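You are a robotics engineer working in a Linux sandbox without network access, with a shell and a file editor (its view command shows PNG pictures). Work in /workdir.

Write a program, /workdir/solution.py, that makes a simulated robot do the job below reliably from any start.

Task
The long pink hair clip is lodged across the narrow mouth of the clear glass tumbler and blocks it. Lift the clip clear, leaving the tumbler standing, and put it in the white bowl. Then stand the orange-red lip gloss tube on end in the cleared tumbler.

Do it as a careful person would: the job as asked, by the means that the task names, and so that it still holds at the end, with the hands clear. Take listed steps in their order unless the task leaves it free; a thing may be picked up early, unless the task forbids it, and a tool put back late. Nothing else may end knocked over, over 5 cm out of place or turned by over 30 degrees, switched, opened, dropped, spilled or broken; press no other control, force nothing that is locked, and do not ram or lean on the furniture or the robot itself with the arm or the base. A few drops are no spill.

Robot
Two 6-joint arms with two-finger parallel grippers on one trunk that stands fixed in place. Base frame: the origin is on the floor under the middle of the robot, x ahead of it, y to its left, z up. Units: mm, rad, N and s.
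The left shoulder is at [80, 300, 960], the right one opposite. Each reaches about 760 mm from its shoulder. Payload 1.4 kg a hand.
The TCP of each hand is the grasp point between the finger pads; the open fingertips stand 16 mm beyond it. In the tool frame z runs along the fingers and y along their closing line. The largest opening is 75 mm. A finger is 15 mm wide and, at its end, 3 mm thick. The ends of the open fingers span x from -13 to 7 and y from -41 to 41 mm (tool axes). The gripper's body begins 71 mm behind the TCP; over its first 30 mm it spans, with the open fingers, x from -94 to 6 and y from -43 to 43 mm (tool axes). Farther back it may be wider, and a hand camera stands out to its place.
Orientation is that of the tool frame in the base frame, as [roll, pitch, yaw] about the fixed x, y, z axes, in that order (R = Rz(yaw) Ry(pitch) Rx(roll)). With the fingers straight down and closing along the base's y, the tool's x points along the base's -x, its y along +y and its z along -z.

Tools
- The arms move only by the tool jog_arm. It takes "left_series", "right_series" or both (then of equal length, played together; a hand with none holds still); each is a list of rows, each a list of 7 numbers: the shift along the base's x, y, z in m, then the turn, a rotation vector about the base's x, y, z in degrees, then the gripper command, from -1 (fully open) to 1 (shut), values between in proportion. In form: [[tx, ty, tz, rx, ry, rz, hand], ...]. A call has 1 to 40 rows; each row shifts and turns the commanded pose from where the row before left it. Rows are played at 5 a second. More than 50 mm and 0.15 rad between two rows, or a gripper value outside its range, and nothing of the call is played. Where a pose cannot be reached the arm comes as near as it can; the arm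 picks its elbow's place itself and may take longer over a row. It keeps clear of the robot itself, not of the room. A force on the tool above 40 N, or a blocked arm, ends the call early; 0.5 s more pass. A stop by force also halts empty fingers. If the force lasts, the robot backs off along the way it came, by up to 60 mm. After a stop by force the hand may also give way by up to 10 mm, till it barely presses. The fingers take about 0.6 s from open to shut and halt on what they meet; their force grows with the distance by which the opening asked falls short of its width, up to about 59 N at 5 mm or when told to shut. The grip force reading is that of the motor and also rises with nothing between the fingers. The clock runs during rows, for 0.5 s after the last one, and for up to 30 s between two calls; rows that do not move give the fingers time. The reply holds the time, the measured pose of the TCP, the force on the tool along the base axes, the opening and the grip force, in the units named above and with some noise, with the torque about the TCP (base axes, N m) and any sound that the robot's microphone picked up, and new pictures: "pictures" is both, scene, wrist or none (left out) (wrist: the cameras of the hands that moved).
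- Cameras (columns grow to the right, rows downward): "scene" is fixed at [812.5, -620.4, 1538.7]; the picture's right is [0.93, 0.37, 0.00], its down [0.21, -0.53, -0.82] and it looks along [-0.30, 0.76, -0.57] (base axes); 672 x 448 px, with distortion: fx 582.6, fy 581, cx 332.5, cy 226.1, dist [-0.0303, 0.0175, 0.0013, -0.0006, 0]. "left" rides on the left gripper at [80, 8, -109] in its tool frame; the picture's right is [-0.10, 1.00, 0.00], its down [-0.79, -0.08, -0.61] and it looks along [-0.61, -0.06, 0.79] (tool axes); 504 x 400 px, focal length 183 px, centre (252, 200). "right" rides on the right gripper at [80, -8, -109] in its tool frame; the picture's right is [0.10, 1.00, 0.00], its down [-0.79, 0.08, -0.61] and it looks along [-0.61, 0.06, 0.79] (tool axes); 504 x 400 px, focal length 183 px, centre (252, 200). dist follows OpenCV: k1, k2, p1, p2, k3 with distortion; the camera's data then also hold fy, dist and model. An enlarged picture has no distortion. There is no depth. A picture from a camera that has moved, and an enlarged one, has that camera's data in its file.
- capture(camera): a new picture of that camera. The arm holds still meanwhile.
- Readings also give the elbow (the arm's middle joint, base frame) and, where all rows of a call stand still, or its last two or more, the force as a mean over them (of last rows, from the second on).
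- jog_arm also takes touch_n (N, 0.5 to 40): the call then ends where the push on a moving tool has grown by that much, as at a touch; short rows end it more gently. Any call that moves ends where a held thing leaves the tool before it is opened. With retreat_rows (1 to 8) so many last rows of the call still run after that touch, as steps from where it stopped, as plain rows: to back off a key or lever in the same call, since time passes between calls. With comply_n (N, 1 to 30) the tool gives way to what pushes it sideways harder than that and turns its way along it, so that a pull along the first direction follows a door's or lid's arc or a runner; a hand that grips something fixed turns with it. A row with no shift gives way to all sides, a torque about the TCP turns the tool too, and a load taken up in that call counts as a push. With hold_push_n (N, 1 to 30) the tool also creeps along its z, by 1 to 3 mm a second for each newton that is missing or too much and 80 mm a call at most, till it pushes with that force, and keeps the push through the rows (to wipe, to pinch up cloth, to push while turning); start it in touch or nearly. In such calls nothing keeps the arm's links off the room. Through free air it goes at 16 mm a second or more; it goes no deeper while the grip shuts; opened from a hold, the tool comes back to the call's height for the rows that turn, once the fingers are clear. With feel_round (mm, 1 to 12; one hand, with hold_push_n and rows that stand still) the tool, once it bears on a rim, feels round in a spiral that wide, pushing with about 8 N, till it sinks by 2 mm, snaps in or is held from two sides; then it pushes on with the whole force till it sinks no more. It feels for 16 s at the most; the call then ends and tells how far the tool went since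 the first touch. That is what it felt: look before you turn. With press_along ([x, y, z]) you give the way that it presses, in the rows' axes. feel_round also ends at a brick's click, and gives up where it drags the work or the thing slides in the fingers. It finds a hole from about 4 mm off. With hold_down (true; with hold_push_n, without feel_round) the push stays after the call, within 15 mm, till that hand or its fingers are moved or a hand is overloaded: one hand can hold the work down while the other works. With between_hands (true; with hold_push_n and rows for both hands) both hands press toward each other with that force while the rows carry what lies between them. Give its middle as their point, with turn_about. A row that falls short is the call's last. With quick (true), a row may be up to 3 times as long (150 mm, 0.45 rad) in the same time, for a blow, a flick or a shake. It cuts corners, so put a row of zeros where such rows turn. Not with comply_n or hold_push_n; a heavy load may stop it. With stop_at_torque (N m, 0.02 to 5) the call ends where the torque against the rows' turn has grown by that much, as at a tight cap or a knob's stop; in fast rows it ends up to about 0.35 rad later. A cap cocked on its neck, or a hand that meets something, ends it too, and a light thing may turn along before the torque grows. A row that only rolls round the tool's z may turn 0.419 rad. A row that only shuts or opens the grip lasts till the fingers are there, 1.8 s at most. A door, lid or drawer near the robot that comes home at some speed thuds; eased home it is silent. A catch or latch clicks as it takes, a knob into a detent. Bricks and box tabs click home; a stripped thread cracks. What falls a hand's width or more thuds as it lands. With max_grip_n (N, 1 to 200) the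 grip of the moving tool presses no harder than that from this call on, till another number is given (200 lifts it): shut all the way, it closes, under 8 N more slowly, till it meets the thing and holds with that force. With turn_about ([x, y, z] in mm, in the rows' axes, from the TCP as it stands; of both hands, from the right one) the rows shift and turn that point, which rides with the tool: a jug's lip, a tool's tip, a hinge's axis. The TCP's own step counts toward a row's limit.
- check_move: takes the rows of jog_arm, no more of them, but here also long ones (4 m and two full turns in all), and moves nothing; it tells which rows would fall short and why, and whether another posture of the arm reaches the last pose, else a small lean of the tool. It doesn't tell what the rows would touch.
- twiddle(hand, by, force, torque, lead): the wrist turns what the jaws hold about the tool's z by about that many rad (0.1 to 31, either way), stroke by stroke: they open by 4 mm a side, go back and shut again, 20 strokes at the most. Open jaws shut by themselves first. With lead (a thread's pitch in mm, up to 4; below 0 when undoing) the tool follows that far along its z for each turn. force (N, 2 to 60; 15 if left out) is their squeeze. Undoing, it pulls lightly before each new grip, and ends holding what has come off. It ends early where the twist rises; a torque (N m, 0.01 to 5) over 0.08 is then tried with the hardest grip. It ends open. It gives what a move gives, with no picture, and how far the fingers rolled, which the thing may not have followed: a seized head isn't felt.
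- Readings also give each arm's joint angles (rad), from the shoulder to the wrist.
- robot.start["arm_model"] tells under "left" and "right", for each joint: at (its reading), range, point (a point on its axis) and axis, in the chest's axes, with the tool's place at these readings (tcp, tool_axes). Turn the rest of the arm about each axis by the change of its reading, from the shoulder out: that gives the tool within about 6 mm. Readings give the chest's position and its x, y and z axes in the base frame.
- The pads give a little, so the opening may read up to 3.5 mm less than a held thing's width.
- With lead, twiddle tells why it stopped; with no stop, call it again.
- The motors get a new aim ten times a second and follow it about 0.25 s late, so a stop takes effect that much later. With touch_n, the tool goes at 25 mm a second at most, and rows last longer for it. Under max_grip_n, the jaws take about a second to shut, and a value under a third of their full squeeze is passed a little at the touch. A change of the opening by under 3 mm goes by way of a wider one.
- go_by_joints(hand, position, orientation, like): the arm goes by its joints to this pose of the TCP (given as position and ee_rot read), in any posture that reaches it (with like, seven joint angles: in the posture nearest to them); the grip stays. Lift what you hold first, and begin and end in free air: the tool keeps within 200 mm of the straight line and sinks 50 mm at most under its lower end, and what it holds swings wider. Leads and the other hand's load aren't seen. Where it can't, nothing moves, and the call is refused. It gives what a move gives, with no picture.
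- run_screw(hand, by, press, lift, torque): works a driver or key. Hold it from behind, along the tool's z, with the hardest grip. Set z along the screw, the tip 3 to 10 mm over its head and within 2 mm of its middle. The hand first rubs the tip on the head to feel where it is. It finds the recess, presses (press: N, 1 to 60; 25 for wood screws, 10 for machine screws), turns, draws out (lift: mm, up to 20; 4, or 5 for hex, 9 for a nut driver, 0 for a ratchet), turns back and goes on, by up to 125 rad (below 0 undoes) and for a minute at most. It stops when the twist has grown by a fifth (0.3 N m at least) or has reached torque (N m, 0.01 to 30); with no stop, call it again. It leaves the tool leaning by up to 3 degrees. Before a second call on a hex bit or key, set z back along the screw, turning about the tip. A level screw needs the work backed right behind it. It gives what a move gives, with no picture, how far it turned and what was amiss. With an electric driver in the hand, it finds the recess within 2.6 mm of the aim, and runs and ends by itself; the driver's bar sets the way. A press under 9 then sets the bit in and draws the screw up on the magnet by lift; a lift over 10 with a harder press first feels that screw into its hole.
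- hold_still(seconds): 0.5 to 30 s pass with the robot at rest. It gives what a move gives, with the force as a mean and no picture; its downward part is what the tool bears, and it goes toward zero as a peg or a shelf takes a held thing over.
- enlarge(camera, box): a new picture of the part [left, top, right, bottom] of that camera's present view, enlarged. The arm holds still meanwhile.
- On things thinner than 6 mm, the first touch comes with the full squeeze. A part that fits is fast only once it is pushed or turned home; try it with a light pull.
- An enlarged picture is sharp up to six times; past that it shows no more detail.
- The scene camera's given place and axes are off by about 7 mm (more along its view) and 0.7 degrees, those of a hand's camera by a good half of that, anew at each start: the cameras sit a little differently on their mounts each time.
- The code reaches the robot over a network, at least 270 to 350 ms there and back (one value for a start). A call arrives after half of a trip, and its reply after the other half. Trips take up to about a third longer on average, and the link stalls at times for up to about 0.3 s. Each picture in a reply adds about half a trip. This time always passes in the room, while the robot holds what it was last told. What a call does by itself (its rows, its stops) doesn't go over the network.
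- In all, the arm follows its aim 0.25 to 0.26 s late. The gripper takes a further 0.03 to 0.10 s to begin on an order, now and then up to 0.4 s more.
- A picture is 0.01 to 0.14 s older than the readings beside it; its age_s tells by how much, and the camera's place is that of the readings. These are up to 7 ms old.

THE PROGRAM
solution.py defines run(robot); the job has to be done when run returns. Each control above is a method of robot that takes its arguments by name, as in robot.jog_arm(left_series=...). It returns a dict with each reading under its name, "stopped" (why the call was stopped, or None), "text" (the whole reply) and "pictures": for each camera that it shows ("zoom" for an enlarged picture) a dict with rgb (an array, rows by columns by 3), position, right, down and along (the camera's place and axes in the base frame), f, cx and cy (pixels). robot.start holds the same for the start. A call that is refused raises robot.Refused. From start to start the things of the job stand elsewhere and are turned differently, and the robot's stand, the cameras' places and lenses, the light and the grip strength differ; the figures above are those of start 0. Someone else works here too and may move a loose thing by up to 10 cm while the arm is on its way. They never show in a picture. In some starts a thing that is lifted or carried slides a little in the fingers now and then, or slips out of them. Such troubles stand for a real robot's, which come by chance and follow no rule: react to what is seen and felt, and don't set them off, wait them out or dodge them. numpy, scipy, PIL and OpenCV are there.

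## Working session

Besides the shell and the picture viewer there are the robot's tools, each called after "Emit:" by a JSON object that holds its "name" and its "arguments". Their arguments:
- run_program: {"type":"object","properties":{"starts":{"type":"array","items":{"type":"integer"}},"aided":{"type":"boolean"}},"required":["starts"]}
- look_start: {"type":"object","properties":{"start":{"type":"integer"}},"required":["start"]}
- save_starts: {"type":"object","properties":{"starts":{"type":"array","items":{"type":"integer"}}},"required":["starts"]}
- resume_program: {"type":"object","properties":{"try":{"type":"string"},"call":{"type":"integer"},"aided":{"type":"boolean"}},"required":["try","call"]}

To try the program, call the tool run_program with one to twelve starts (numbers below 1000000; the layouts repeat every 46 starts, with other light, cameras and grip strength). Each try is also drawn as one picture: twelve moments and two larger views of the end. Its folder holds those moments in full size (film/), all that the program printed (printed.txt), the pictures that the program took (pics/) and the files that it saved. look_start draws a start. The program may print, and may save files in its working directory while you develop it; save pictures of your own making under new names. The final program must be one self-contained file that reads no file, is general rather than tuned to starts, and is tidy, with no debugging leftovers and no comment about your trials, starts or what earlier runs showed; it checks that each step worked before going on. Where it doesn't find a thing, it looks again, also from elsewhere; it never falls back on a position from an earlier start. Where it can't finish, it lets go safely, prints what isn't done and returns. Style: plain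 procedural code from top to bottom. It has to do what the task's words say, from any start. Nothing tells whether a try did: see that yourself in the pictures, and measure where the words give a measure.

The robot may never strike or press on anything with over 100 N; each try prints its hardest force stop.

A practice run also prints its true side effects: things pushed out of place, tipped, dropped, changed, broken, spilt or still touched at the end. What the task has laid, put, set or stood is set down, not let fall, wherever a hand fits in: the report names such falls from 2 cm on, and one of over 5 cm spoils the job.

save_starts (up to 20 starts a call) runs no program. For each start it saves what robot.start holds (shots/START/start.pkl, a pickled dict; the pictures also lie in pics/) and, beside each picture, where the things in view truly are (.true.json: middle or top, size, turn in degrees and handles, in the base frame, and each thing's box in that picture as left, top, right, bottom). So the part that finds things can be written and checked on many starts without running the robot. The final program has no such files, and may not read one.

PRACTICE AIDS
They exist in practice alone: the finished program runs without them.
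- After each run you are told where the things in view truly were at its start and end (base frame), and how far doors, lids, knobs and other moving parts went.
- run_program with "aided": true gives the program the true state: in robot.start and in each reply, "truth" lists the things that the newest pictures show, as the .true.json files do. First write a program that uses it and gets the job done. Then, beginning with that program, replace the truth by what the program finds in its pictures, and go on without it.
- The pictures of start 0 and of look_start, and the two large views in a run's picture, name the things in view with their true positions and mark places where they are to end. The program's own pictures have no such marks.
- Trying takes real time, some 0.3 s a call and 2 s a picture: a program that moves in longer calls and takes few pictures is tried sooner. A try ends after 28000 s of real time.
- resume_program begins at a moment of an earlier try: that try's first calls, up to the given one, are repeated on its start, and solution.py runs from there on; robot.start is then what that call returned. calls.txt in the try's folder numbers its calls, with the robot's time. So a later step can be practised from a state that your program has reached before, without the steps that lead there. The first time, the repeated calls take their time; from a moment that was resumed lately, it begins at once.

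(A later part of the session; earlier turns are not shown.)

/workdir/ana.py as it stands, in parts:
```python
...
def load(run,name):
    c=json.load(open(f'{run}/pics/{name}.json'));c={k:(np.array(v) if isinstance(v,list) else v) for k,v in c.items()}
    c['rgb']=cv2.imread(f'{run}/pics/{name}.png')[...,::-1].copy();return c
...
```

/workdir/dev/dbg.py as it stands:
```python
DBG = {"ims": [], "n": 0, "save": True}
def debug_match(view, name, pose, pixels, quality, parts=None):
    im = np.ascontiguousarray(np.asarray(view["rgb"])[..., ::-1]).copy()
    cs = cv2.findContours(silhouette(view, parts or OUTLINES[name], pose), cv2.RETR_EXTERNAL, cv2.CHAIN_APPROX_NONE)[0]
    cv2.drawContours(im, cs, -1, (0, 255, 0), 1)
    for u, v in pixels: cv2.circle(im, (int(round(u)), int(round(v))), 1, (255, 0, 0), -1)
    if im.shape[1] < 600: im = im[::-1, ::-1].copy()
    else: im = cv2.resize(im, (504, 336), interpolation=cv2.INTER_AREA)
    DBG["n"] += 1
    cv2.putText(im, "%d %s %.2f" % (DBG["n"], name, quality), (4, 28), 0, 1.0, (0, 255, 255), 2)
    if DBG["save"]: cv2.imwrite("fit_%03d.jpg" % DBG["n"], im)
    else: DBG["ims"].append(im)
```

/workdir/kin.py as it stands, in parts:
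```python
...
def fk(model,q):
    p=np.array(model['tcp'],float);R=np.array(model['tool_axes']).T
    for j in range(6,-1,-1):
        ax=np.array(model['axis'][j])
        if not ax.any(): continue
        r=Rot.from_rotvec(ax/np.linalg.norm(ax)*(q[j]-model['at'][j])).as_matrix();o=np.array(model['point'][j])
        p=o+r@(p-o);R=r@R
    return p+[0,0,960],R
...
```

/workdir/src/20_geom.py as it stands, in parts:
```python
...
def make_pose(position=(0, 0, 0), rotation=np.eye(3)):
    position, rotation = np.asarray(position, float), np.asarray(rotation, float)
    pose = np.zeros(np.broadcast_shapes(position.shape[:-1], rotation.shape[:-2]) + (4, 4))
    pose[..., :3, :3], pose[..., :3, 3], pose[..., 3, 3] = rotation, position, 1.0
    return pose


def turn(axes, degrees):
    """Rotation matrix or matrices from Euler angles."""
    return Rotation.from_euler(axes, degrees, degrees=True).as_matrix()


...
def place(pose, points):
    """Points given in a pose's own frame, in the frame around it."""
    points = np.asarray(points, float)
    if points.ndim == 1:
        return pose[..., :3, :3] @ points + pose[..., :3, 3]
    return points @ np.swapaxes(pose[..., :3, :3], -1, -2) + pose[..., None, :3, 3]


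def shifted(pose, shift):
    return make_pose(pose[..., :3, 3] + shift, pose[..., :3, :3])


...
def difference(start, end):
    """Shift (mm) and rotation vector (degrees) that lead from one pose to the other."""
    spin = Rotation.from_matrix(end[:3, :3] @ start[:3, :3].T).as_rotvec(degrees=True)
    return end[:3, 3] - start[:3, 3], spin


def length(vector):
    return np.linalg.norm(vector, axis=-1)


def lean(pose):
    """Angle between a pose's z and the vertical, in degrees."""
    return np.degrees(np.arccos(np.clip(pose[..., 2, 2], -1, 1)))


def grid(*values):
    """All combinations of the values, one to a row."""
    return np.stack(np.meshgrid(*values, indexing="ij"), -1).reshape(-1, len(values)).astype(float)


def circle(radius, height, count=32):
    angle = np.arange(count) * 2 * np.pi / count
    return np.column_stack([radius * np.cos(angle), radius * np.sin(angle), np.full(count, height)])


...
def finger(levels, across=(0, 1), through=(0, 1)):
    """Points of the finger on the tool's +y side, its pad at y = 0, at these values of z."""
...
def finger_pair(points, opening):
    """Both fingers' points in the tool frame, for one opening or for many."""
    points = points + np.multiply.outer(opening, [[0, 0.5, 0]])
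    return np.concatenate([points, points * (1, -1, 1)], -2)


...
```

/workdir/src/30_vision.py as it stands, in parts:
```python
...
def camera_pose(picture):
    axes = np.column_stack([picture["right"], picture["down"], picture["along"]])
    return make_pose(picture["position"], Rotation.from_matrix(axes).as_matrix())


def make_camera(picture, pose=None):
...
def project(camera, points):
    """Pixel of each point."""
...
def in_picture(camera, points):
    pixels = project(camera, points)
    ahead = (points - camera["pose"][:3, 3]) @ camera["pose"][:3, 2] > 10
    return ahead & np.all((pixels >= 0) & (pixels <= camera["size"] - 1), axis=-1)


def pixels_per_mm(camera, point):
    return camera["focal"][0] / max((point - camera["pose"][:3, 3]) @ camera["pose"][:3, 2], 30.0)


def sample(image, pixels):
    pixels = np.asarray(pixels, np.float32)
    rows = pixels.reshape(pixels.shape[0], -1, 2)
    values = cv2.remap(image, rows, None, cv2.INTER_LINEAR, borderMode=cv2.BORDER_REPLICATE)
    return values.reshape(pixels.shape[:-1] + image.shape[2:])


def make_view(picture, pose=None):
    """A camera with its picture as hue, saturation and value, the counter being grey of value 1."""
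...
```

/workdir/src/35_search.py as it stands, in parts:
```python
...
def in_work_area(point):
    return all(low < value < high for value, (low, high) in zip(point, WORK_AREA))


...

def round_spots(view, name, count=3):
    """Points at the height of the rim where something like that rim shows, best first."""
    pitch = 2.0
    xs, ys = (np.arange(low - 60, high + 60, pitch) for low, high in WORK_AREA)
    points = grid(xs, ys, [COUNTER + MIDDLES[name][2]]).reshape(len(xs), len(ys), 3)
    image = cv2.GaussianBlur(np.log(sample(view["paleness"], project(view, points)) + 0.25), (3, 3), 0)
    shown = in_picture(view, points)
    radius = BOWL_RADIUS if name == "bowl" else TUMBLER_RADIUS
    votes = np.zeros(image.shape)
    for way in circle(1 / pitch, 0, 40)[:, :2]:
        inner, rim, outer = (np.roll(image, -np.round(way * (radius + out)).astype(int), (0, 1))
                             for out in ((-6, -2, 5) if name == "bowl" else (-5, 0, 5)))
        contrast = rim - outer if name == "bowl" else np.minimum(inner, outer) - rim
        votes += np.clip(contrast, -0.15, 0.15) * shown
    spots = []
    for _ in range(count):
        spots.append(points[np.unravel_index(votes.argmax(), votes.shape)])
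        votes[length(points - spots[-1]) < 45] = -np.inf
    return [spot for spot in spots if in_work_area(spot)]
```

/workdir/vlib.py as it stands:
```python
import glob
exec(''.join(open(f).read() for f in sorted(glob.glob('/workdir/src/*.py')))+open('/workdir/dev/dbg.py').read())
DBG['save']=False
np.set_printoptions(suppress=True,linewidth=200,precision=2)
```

View /workdir/v/a.png

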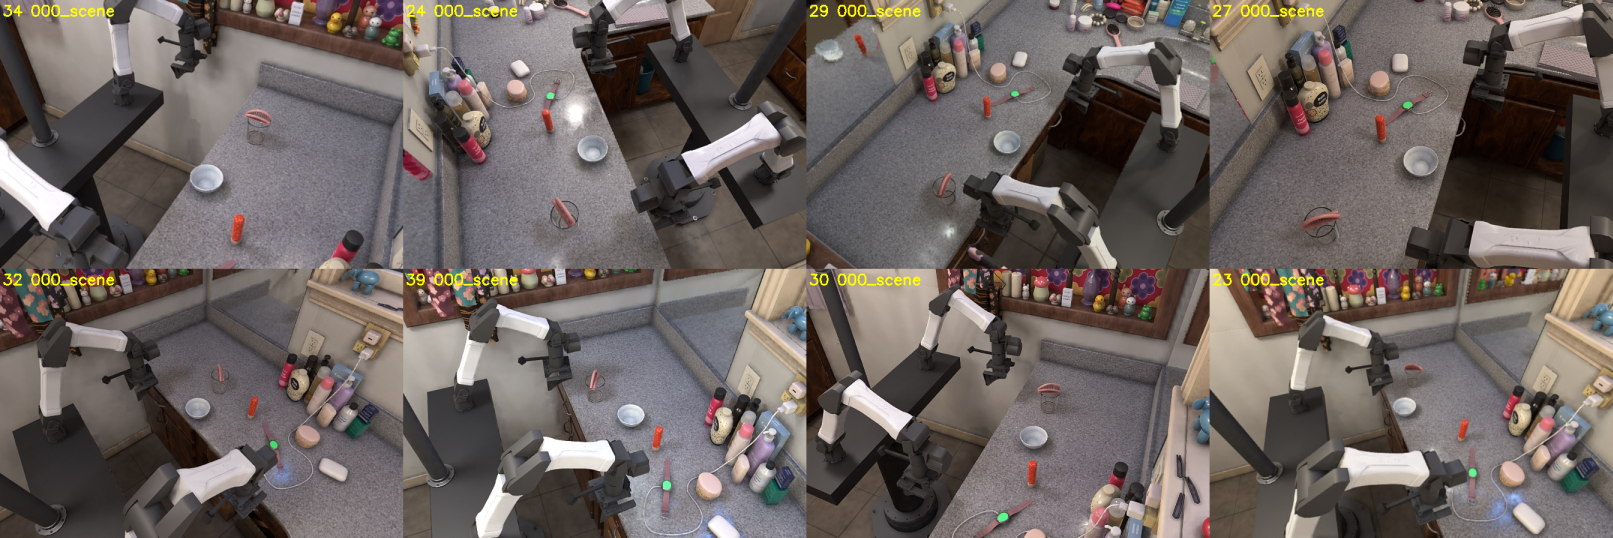

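```bash
cd /workdir && python3 - <<'E'
s=open('src/35_search.py').read()
a=s.index("def round_spots")
s=s[:a]+'''def pale_round_spots(view, count=3):
    """Points at the height of the bowl's rim where a pale disc of its size shows, best first."""
    pitch = 2.0
    xs, ys = (np.arange(low - 60, high + 60, pitch) for low, high in WORK_AREA)
    points = grid(xs, ys, [COUNTER + BOWL_HEIGHT]).reshape(len(xs), len(ys), 3)
    image = np.log(sample(view["paleness"], project(view, points)) + 0.25)
    image = cv2.GaussianBlur(image, (3, 3), 0)
    shown = in_picture(view, points)
    votes = np.zeros(image.shape)
    for way in circle(1 / pitch, 0, 40)[:, :2]:
        inner, outer = (np.roll(image, -np.round(way * (BOWL_RADIUS + out)).astype(int), (0, 1))
                        for out in (-2, 5))
        votes += np.clip(inner - outer, -0.15, 0.15) * shown
    spots = []
    for _ in range(count):
        spots.append(points[np.unravel_index(votes.argmax(), votes.shape)])
        votes[length(points - spots[-1]) < 45] = -np.inf
    return [spot for spot in spots if in_work_area(spot)]


'''
open('src/35_search.py','w').write(s)
E
cat > src/40_arm.py <<'E'
# ---------------------------------------------------------------- the arms

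SIDES = {"left": 1.0, "right": -1.0}
OTHER = {"left": "right", "right": "left"}
SHOULDER_AHEAD, UPPER_ARM, FOREARM, WRIST = 20.0, 264.0, 252.3, 74.0
WRIST_IN_TOOL = (-44.0, 0.0, -166.4)
FINGERS_DOWN = np.diag([-1.0, 1.0, -1.0])
WIDEST = 75.0


def arm_base(hand):
    return np.array([60.0, 300.0 * SIDES[hand], 960.0])


def bearing(hand, point):
    """Direction of a point from the arm's base, in degrees."""
    x, y = np.asarray(point)[:2] - arm_base(hand)[:2]
    return np.degrees(np.arctan2(y, x))


def pointing(heading, tilt):
    """Tool rotation with the fingers leaning from straight down by tilt, toward the heading."""
    return turn("ZY", np.stack(np.broadcast_arrays(heading, -np.asarray(tilt)), -1)) @ FINGERS_DOWN


def joints_for(hand, pose):
    """Swing, upper arm's rise, elbow's bend, wrist's pitch, wrist's yaw and roll, in degrees."""
    x, y, height = np.moveaxis(place(pose, WRIST_IN_TOOL) - arm_base(hand), -1, 0)
    swing = np.arctan2(y, x)
    out = np.stack([np.cos(swing), np.sin(swing), 0 * swing], -1)
    tool_x, tool_z = pose[..., :3, 0], pose[..., :3, 2]
    pitch = np.arctan2(tool_z[..., 2], (tool_z * out).sum(-1))
    yaw = np.arcsin(np.clip((tool_z * np.cross(UP, out)).sum(-1), -1, 1))
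    under = out * np.sin(pitch)[..., None] - UP * np.cos(pitch)[..., None]
    roll = np.arctan2((np.cross(under, tool_x) * tool_z).sum(-1), (under * tool_x).sum(-1))
    ahead = np.hypot(x, y) - SHOULDER_AHEAD - WRIST * np.cos(pitch)
    above = height - WRIST * np.sin(pitch)
    cosine = (ahead ** 2 + above ** 2 - UPPER_ARM ** 2 - FOREARM ** 2) / (2 * UPPER_ARM * FOREARM)
    bend = np.arccos(np.clip(cosine, -1, 1))
    rise = (np.arctan2(above, ahead)
            + np.arctan2(FOREARM * np.sin(bend), UPPER_ARM + FOREARM * np.cos(bend)))
    return np.degrees(np.stack([swing, rise, bend, rise - bend - pitch, yaw, roll], -1))


def pose_for(hand, joints):
    swing, rise, bend, wrist, yaw, roll = np.moveaxis(joints, -1, 0)
    slopes = np.radians([rise, rise - bend, rise - bend - wrist])
    ahead = SHOULDER_AHEAD + np.tensordot((UPPER_ARM, FOREARM, WRIST), np.cos(slopes), 1)
    above = np.tensordot((UPPER_ARM, FOREARM, WRIST), np.sin(slopes), 1)
    centre = np.stack([ahead * np.cos(np.radians(swing)), ahead * np.sin(np.radians(swing)), above], -1)
    rotation = pointing(swing, 90 + rise - bend - wrist) @ turn("XZ", np.stack([-yaw, roll], -1))
    return make_pose(arm_base(hand) + centre - rotation @ WRIST_IN_TOOL, rotation)


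def shortfall(value, wanted, least):
    """A cost: 0 from wanted upward, 1 at least, and infinite below that."""
    return np.where(value < least, np.inf, np.clip((wanted - value) / (wanted - least), 0, 1) ** 2)


def strain(hand, poses):
    """A cost that grows as the poses bring the arm's joints near their ends."""
    _, rise, bend, wrist, yaw, roll = np.moveaxis(joints_for(hand, poses), -1, 0)
    return (2 * shortfall(bend, 34, 12) + shortfall(-bend, -135, -150) + shortfall(-rise, -115, -135)
            + shortfall(-abs(wrist - 13.8), -72, -84) + shortfall(-abs(yaw), -68, -82)
            + shortfall(-abs(roll), -100, -114))


def with_offsets(hand, poses, offsets):
    """The poses that the tool takes if the joints stand off by these degrees."""
    joints = joints_for(hand, poses)
    return pose_for(hand, joints + offsets) @ np.linalg.inv(pose_for(hand, joints)) @ poses


# ---------------------------------------------------------------- clearance

FINGER_POINTS = np.vstack([finger((15.5, 11, 6, 1, -4, -10, -16), (0, 0.33, 0.67, 1)),
                           finger((-23, -31, -40, -50, -62), (0, 0.3, 1))])
# Balls (x, y, z, radius in the tool frame) round the gripper's body, its motors and its camera.
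BODY_BALLS = np.vstack([grid((-6, -32, -58, -84), (-32, 0, 32), [-76], [15]),
                        grid([-44], [0], (-105, -135, -165), [33]), [(-105, 0, -166, 45)],
                        grid((5, 25, 45, 65), [0], [-120], [11]), grid([86], (-7, 7), [-117], [17])])
SOLIDS = {
    "clip": np.vstack([OUTLINES["clip"][0][::2], OUTLINES["clip"][1][::3], OUTLINES["clip"][2][::2]]),
    "tube": np.vstack([circle(TUBE_RADIUS, z, 8) for z in np.linspace(0, TUBE_LENGTH, 12)]),
}
# Middle line of each vessel's wall as (radius, height), and half of its thickness.
WALLS = {
    "tumbler": (np.array([(0, TUMBLER_FLOOR - 1.7), (33.5, TUMBLER_FLOOR - 1.7),
                          (TUMBLER_RADIUS, TUMBLER_HEIGHT - 1.7)]), 1.7),
    "bowl": (np.array([(0, 3), (27, 3), (40, 16), (47.5, 31), (50, BOWL_HEIGHT - 2)]), 2.0),
    "tube": (np.array([(0, 8), (0, TUBE_LENGTH - 12)]), TUBE_RADIUS),
}


def distance_to(name, pose, points):
    """Distance of points from the surface of a thing."""
    local = (points - pose[:3, 3]) @ pose[:3, :3]
    if name == "clip":
        return length(np.maximum(abs(local - (0, 0, 18)) - (6, 41, 13), 0)) - 5
    line, half = WALLS[name]
    radius, height = np.hypot(local[..., 0], local[..., 1]), local[..., 2]
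    nearest = np.inf
    for (r, z), (dr, dz) in zip(line, np.diff(line, axis=0)):
        t = np.clip(((radius - r) * dr + (height - z) * dz) / (dr * dr + dz * dz), 0, 1)
        nearest = np.minimum(nearest, (radius - r - t * dr) ** 2 + (height - z - t * dz) ** 2)
    return np.sqrt(nearest) - half


def gap(job, points, without=(), radii=0.0):
    """Least distance of each set of points from the counter and the things on it."""
    nearest = points[..., 2] - COUNTER + (np.inf if "counter" in without else 0)
    for name, pose in job["things"].items():
        if name not in without:
            nearest = np.minimum(nearest, distance_to(name, pose, points))
    return (nearest - radii).min(-1)


def body_gap(job, hand, poses):
    """Least distance of the hand behind its fingers from the things and from the other hand."""
    balls = place(poses, BODY_BALLS[:, :3])
    other = place(tool_pose(job, OTHER[hand]), (-20, 0, -100))
    return np.minimum(gap(job, balls, radii=BODY_BALLS[:, 3]),
                      (length(balls - other) - BODY_BALLS[:, 3]).min(-1) - 150)


def posture_cost(job, hand, poses):
    """A cost for poses that strain the arm, crowd the hand's body or swing it out to the wall."""
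    cost = strain(hand, poses)
    fine = np.isfinite(cost)
    outmost = (place(poses[fine], BODY_BALLS[:, :3])[..., 1] * SIDES[hand] + BODY_BALLS[:, 3]).max(-1)
    cost[fine] += (3 * shortfall(body_gap(job, hand, poses[fine]), 22, 6)
                   + 4 * shortfall(-outmost, -470, -590))
    return cost


def free_room(job, hand, poses):
    """Least distance of the whole hand, and of what it holds, from everything else."""
    points = finger_pair(FINGER_POINTS, job["reading"][hand + "_grip_width"])
    if job["held"][hand]:
        name, in_hand = job["held"][hand]
        points = np.vstack([points, place(in_hand, SOLIDS[name])])
    return np.minimum(body_gap(job, hand, poses), gap(job, place(poses, points)))


# ---------------------------------------------------------------- moving

def read_pose(job, hand):
    reading = job["reading"]
    rotation = Rotation.from_euler("xyz", reading[hand + "_ee_rot"]).as_matrix()
    return make_pose(reading[hand + "_position"], rotation)


def tool_pose(job, hand):
    """The tool's pose: the reading, corrected by what the hand's camera has shown."""
    return with_offsets(hand, read_pose(job, hand), job["offsets"][hand])


def jog(job, hand, steps, **options):
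    """Play steps of (mm, degrees) with the hand's present grip. False if the robot stopped them."""
    grip = float(np.clip(1 - 2 * job["opening"][hand] / WIDEST, -1, 1))
    rows = [[*(step[:3] / 1000).tolist(), *step[3:].tolist(), grip] for step in np.array(steps, float)]
    for first in range(0, len(rows), 40):
        job["reading"] = job["robot"].jog_arm(**{hand + "_series": rows[first:first + 40]}, **options)
        if job["reading"]["stopped"]:
            print(f"The {hand} arm was stopped: {job['reading']['stopped']}")
            return False
    return True


def set_opening(job, hand, opening, **options):
    job["opening"][hand] = opening
    return jog(job, hand, [np.zeros(6)], **options)


def eased(start, end, pace):
    """Fractions of the way between two poses, slow at both ends, in steps of about pace mm."""
    shift, spin = difference(start, end)
    count = int(np.ceil(max(length(shift), 4 * length(spin), 0.1) / pace))
    return (1 - np.cos(np.pi * np.arange(1, count + 1) / count)) / 2


def glide(job, hand, goal, pace=12.0):
    """Go straight to a pose."""
    start = tool_pose(job, hand)
    shares = np.diff(eased(start, goal, pace), prepend=0)
    return jog(job, hand, np.outer(shares, np.concatenate(difference(start, goal))))


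def settle(job, hand, goal, within=1.5, tries=3):
    """Take out what the soft joints have left of the way."""
    for _ in range(tries):
        shift, spin = difference(tool_pose(job, hand), goal)
        if length(shift) < within and length(spin) < within:
            break
        if not glide(job, hand, goal, 6.0):
            return False
    return True


def route(hand, stations):
    """Poses along a way that leads through these sets of joint angles."""
    legs = [pose_for(hand, stations[0])[None]]
    for start, end in itertools.pairwise(stations):
        if abs(end - start).max() > 0.01:
            count = int(np.ceil(abs((end - start) * (1, 1, 0.6, 0.5, 0.45, 0.4)).max() / 2.2)) + 1
            shares = (1 - np.cos(np.pi * np.arange(1, count + 1) / count)) / 2
            legs.append(pose_for(hand, start + np.outer(shares, end - start)))
    return np.concatenate(legs)


def travel(job, hand, goal):
    """Go to a pose, raising the arm on the way by as much as it takes to pass over everything."""
    start, end = joints_for(hand, tool_pose(job, hand)), joints_for(hand, goal)
    ends = free_room(job, hand, pose_for(hand, np.array([start, end])))

    def raised(joints, degrees):
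        return joints + (0, degrees, 0, np.clip(94 - joints[3], 0, degrees), 0, 0)

    best = (np.inf, None)
    for first, second in sorted(itertools.product((0, 4, 8, 13, 19), repeat=2), key=sum):
        if first + second >= best[0]:
            break
        poses = route(hand, [start, raised(start, first), raised(end, second), end])
        gone = [length(poses[:, :3, 3] - poses[index, :3, 3]) for index in (0, -1)]
        wanted = np.minimum(28, np.minimum(ends[0] + 0.2 * gone[0], ends[1] + 0.2 * gone[1]) - 2)
        cost = first + second + 4 * max(0, (wanted - free_room(job, hand, poses)).max())
        if cost < best[0]:
            best = (cost, poses)
    steps = []
    for before, after in itertools.pairwise(with_offsets(hand, best[1], -job["offsets"][hand])):
        step = np.concatenate(difference(before, after))
        pieces = int(max(length(step[:3]) / 42, length(step[3:]) / 8)) + 1
        steps += [step / pieces] * pieces
    return jog(job, hand, steps)


E
cat > src/50_look.py <<'E'
# ---------------------------------------------------------------- looking

def middle_of(job, name):
    return place(job["things"][name], MIDDLES[name])


def enlarged(job, source, camera, points, margin):
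    """An enlarged picture round the points, with margin mm to spare; None if they are out of view."""
    if in_picture(camera, points).mean() < 0.2:
        return None
    pixels = np.clip(project(camera, points), 0, camera["size"])
    spare = margin * pixels_per_mm(camera, points.mean(0))
    half = camera["size"] * np.clip(((np.ptp(pixels, axis=0) / 2 + spare) / camera["size"]).max(),
                                    1 / 12, 0.499)
    centre = np.clip((pixels.min(0) + pixels.max(0)) / 2, half + 0.01, camera["size"] - half - 0.01)
    box = np.r_[centre - half, centre + half].tolist()
    return job["robot"].enlarge(camera=source, box=box)["pictures"]["zoom"]


def scene_view(job, points=None, margin=0.0):
    """A new view from the fixed camera: all of it, or the part round some points."""
    first = job["robot"].start["pictures"]["scene"]
    pose = shifted(camera_pose(first), job["scene shift"])
    if points is None:
        picture = job["robot"].capture(camera="scene")["pictures"]["scene"]
    else:
        picture = enlarged(job, "scene", make_camera(first, pose), points, margin)
    return picture and make_view(picture, pose)


def hand_view(job, hand, points=None, margin=0.0):
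    """A new view from a hand's camera: all of it, or the part round some points."""
    pose = tool_pose(job, hand) @ job["mounts"][hand]
    if points is None:
        picture = job["robot"].capture(camera=hand)["pictures"][hand]
    else:
        camera = make_camera(job["robot"].start["pictures"][hand], pose)
        picture = enlarged(job, hand, camera, points, margin)
    return picture and make_view(picture, pose)


def outline_of(name, pose):
    return place(pose, np.vstack(OUTLINES[name]))


def upright(name, pose):
    """The same thing stood straight, with its middle and its heading kept."""
    heading = np.degrees(np.arctan2(-pose[0, 1], pose[1, 1]))
    return make_pose(place(pose, MIDDLES[name]) - MIDDLES[name], turn("z", heading))


def support_of(name, pose):
    """Height of the level surface on which the thing stands upright; None if it lies or leans."""
    levels = (COUNTER, COUNTER + (TUMBLER_HEIGHT if name == "clip" else 0))
    level = min(levels, key=lambda height: abs(height - pose[2, 3]))
    return level if lean(pose) < 11 and abs(level - pose[2, 3]) < 30 else None


def note_sighting(job, source, name, pose):
    """Keep a sighting of a standing thing, and work out anew how far off arms and fixed camera are."""
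    middle = place(pose, MIDDLES[name])
    earlier = [sighting for sighting in job["sightings"] if sighting["name"] == name]
    seasoned = sum(sighting["source"] == source for sighting in job["sightings"])
    allowed = 14 if source == "scene" or seasoned > 1 else 30 if seasoned else 65
    if earlier and length(middle[:2] - job["sites"][earlier[-1]["site"]]) < allowed:
        site = earlier[-1]["site"]
    else:
        site = len(job["sites"])
        job["sites"].append(middle[:2])
    sighting = {"source": source, "name": name, "site": site, "level": support_of(name, pose)}
    if source == "scene":
        sighting["seen"] = middle - job["scene shift"]
    else:
        sighting.update(read=read_pose(job, source), seen=np.linalg.inv(tool_pose(job, source)) @ pose)
    job["sightings"].append(sighting)
    calibrate(job)


def calibrate(job):
    """Fit the joints' offsets and the fixed camera's shift to all the sightings."""
    spread = np.r_[np.tile((0.8, 1.5, 1.5, 2, 2, 2.5), 2), 15, 15]

    def misfit(values):
        offsets, sites = dict(zip(SIDES, values[:12].reshape(2, 6))), values[14:].reshape(-1, 2)
        misses = [values[:14] / spread]
        for sighting in job["sightings"]:
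            source, name, site = sighting["source"], sighting["name"], sites[sighting["site"]]
            if source == "scene":
                misses.append((sighting["seen"][:2] + values[12:14] - site) / 3.5)
                continue
            tool = with_offsets(source, sighting["read"], offsets[source])
            pose = tool @ sighting["seen"]
            middle = place(pose, MIDDLES[name])
            miss = middle - (*site, sighting["level"] + MIDDLES[name][2])
            ray = middle - place(tool, job["mounts"][source][:3, 3])
            miss = miss - 0.4 * ray * (miss @ ray) / (ray @ ray)
            doubt = np.radians({"clip": 3.5, "tube": 1.8}.get(name, 1.2))
            misses += [miss / (1.5 + 0.006 * length(ray)), pose[:2, 2] / doubt]
        return np.concatenate(misses)

    values = np.r_[job["offsets"]["left"], job["offsets"]["right"], job["scene shift"][:2],
                   np.ravel(job["sites"])]
    miss = misfit(values)
    slope = np.column_stack([misfit(values + step) - miss for step in np.eye(len(values)) * 0.1]) / 0.1
    weight = np.ones(len(miss))
    for _ in range(5):
        change = np.linalg.lstsq(slope * weight[:, None], -miss * weight, rcond=None)[0]
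        weight[14:] = (1 + ((miss + slope @ change)[14:] / 2.5) ** 2) ** -0.5
    values = values + change
    for name in job["things"]:
        sites = [sighting["site"] for sighting in job["sightings"] if sighting["name"] == name]
        drift = change[14:].reshape(-1, 2)[sites[-1]] if sites else change[12:14]
        job["things"][name] = shifted(job["things"][name], (*drift, 0))
    job["offsets"] = dict(zip(SIDES, values[:12].reshape(2, 6)))
    job["scene shift"], job["sites"] = np.r_[values[12:14], 0], list(values[14:].reshape(-1, 2))


def accept(job, source, name, pose, learn=True):
    """Take a pose seen by a camera as the place of the thing."""
    if support_of(name, pose) is not None and not in_vessel(job, name, pose):
        if learn and source == "scene":
            unshifted = shifted(pose, -job["scene shift"])
            note_sighting(job, source, name, pose)
            pose = shifted(unshifted, job["scene shift"])
        elif learn:
            in_tool = np.linalg.inv(tool_pose(job, source)) @ pose
            note_sighting(job, source, name, pose)
            pose = tool_pose(job, source) @ in_tool
        pose = upright(name, pose)
    job["things"][name] = pose
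    debug_thing(job, source, name)  # DEBUG


def in_vessel(job, name, pose):
    """The name of the vessel that holds the clip or the tube at this pose, if any."""
    if name in SOLIDS:
        points = place(pose, SOLIDS[name])
        for vessel, radius, height in (("bowl", BOWL_RADIUS - 22, BOWL_HEIGHT - 3),
                                       ("tumbler", TUMBLER_RADIUS - 3, TUMBLER_HEIGHT - 30)):
            if (vessel in job["things"] and points[:, 2].min() < job["things"][vessel][2, 3] + height
                    and length(points.mean(0)[:2] - job["things"][vessel][:2, 3]) < radius):
                return vessel
    return None


E
cat > t4.py <<'E'
from vlib import *
import kin,pickle
d=pickle.load(open('shots/0/start.pkl','rb'));rng=np.random.default_rng(0)
for h in SIDES:
    m=d['arm_model'][h]
    for k in range(2):
        q=np.array(m['at'])+rng.uniform(-.5,.5,7)*[1,1,0,1,1,1,1];T=make_pose(*kin.fk(m,q));j=joints_for(h,T);print(j,np.degrees(q),abs(pose_for(h,j)-T).max(),pose_for(h,np.array([j,j])).shape)
E
python3 t4.py; python3 --version
```

```text
[-7.8  76.61 51.59 92.05 23.98 -5.81] [  7.8   13.41   0.    65.35  78.27 113.98   5.81] 0.0038056097307617165 (2, 4, 4)
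[-13.1   60.94  97.41  45.61  20.8   27.03] [ 13.1   29.1    0.   111.15  31.83 110.81 -27.02] 0.004116608239314701 (2, 4, 4)
[ 13.34  82.01  81.88  62.13   4.04 -27.23] [ 13.34   8.01   0.    95.64  48.34  85.96 -27.23] 0.00838520392630926 (2, 4, 4)
[-21.33  53.65  86.11  66.94 -28.88  27.36] [-21.35  36.37   0.    99.87  53.16 118.88  27.35] 0.008505671212788002 (2, 4, 4)
Python 3.13.15
```

```bash
cd /workdir && ls -la . src dev && cat src/10_head.py src/20_geom.py
```

```text
.:
total 88
drwxr-xr-x  9 agent agent 4096 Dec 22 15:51 .
drwxr-xr-x 22 root  root  4096 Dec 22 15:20 ..
-rw-r--r--  1 agent agent 1083 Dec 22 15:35 ana.py
drwxr-xr-x  2 agent agent 4096 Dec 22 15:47 dev
-rw-r--r--  1 agent agent 2304 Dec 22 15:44 errfit.py
-rw-r--r--  1 agent agent 1906 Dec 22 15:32 kin.py
-rw-r--r--  1 agent agent  830 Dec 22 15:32 mont.py
drwxr-xr-x  2 agent agent 4096 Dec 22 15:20 pics
-rw-r--r--  1 agent agent 1229 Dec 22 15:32 reach.py
drwxr-xr-x  9 agent agent 4096 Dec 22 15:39 runs
drwxr-xr-x 42 agent agent 4096 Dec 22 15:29 shots
-rw-r--r--  1 agent agent 5733 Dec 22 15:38 solution.py
drwxr-xr-x  2 agent agent 4096 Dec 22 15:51 src
drwxr-xr-x  3 agent agent 4096 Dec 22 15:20 start0
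-rw-r--r--  1 agent agent  928 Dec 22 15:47 t1.py
-rw-r--r--  1 agent agent 1850 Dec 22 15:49 t2.py
-rw-r--r--  1 agent agent  671 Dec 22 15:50 t3.py
-rw-r--r--  1 agent agent  369 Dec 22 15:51 t4.py
-rw-r--r--  1 agent agent  662 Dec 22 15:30 tab.py
drwxr-xr-x  2 agent agent 4096 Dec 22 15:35 v
-rw-r--r--  1 agent agent  204 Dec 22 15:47 vlib.py

dev:
total 28
drwxr-xr-x 2 agent agent 4096 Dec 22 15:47 .
drwxr-xr-x 9 agent agent 4096 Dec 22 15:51 ..
-rw-r--r-- 1 agent agent 2094 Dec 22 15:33 base.py
-rw-r--r-- 1 agent agent  772 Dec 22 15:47 dbg.py
-rw-r--r-- 1 agent agent  895 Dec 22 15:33 e1.py
-rw-r--r-- 1 agent agent 2683 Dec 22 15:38 e2.py
-rw-r--r-- 1 agent agent  956 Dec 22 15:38 ik.py

src:
total 60
drwxr-xr-x 2 agent agent  4096 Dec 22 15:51 .
drwxr-xr-x 9 agent agent  4096 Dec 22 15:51 ..
-rw-r--r-- 1 agent agent   618 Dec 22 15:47 10_head.py
-rw-r--r-- 1 agent agent  4306 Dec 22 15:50 20_geom.py
-rw-r--r-- 1 agent agent 12329 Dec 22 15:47 30_vision.py
-rw-r--r-- 1 agent agent  3570 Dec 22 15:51 35_search.py
-rw-r--r-- 1 agent agent 10984 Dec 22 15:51 40_arm.py
-rw-r--r-- 1 agent agent  6976 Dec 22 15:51 50_look.py
"""Lift the hair clip off the tumbler, lay it in the bowl, stand the lip gloss in the tumbler.

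Poses are 4 x 4 matrices in the base frame, in mm. The pose of a thing has its origin in the
middle of its underside; z points up through it, and y runs along the clip.
"""
import itertools

import cv2
import numpy as np
from scipy.spatial.transform import Rotation

COUNTER = 820.0
WORK_AREA = ((440.0, 920.0), (-330.0, 560.0))
UP = np.array([0.0, 0.0, 1.0])

TUMBLER_RADIUS, TUMBLER_HEIGHT, TUMBLER_FLOOR = 38.3, 92.0, 10.0
BOWL_RADIUS, BOWL_HEIGHT = 51.5, 46.0
TUBE_RADIUS, TUBE_LENGTH, TUBE_FOOT = 14.0, 118.0, 22.0


# ---------------------------------------------------------------- geometry

def make_pose(position=(0, 0, 0), rotation=np.eye(3)):
    position, rotation = np.asarray(position, float), np.asarray(rotation, float)
    pose = np.zeros(np.broadcast_shapes(position.shape[:-1], rotation.shape[:-2]) + (4, 4))
    pose[..., :3, :3], pose[..., :3, 3], pose[..., 3, 3] = rotation, position, 1.0
    return pose


def turn(axes, degrees):
    """Rotation matrix or matrices from Euler angles."""
    return Rotation.from_euler(axes, degrees, degrees=True).as_matrix()


def twist(degrees):
    """Rotation matrix or matrices from a rotation vector."""
    return Rotation.from_rotvec(degrees, degrees=True).as_matrix()


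def place(pose, points):
    """Points given in a pose's own frame, in the frame around it."""
    points = np.asarray(points, float)
    if points.ndim == 1:
        return pose[..., :3, :3] @ points + pose[..., :3, 3]
    return points @ np.swapaxes(pose[..., :3, :3], -1, -2) + pose[..., None, :3, 3]


def shifted(pose, shift):
    return make_pose(pose[..., :3, 3] + shift, pose[..., :3, :3])


def nudged(pose, change, pivot=(0, 0, 0)):
    """The pose shifted by change[:3] and turned by change[3:6] about one of its own points."""
    rotation = twist(change[3:6]) @ pose[:3, :3]
    return make_pose(place(pose, pivot) + change[:3] - rotation @ pivot, rotation)


def difference(start, end):
    """Shift (mm) and rotation vector (degrees) that lead from one pose to the other."""
    spin = Rotation.from_matrix(end[:3, :3] @ start[:3, :3].T).as_rotvec(degrees=True)
    return end[:3, 3] - start[:3, 3], spin


def length(vector):
    return np.linalg.norm(vector, axis=-1)


def lean(pose):
    """Angle between a pose's z and the vertical, in degrees."""
    return np.degrees(np.arccos(np.clip(pose[..., 2, 2], -1, 1)))


def grid(*values):
    """All combinations of the values, one to a row."""
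    return np.stack(np.meshgrid(*values, indexing="ij"), -1).reshape(-1, len(values)).astype(float)


def circle(radius, height, count=32):
    angle = np.arange(count) * 2 * np.pi / count
    return np.column_stack([radius * np.cos(angle), radius * np.sin(angle), np.full(count, height)])


def arch(side, rise, opened, count=13):
    """Middle line of one of the clip's two combs, from the hinge to the free end."""
    t = np.linspace(0, 1, count)
    line = np.column_stack([np.full(count, side), -88 * t, rise * np.sin(np.pi * t)])
    return line @ turn("x", -opened).T + (0, 43.6, 6)


def comb(line, radius=4.8):
    """Points round a comb's back and down its teeth to the plate."""
    along = np.gradient(line, axis=0)
    normal = np.cross(along / length(along)[:, None], (1, 0, 0))
    rings = [line + c[0] * np.array([1, 0, 0]) + c[1] * normal for c in circle(radius, 0, 10)]
    return np.vstack(rings + [[(line[0, 0], -38, 2), (line[0, 0], 38, 2)]])


def finger(levels, across=(0, 1), through=(0, 1)):
    """Points of the finger on the tool's +y side, its pad at y = 0, at these values of z."""
    stations = (-62, -50, -37, -20, -10, 0, 10, 15.5)
    thickness = np.interp(levels, stations, (24, 22, 17.7, 10.6, 7.5, 5, 3, 2.2))
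    edge = np.interp(levels, stations, (-93, -62, -48, -35, -26, -17.5, -8.5, -3.5))
    return np.array([(7 + a * (e - 7), b * t, z) for z, t, e in zip(levels, thickness, edge)
                     for a in across for b in through])


def finger_pair(points, opening):
    """Both fingers' points in the tool frame, for one opening or for many."""
    points = points + np.multiply.outer(opening, [[0, 0.5, 0]])
    return np.concatenate([points, points * (1, -1, 1)], -2)


# What the cameras see of each thing, as convex parts, and the middle of that.
OUTLINES = {
    "clip": [grid((-10.9, 10.9), np.linspace(-45.7, 45.7, 19), (0.3, 2.3)),
             comb(arch(-4.6, 7.9, 0.0)), comb(arch(4.6, 18.8, 10.5))],
    "tube": [np.vstack([circle(r, z) for r, z in ((12.9, TUBE_FOOT), (13.65, 110), (13.5, 113),
                                                  (12, 115.5), (8.5, 117.2), (5, TUBE_LENGTH))])],
    "bowl": [circle(BOWL_RADIUS, BOWL_HEIGHT - 0.5, 64)],
    "tumbler": [circle(TUMBLER_RADIUS, TUMBLER_HEIGHT - 1, 64)],
}
MIDDLES = {"clip": (0, 0, 14), "tube": (0, 0, 70), "bowl": (0, 0, 45.5), "tumbler": (0, 0, 91)}
```

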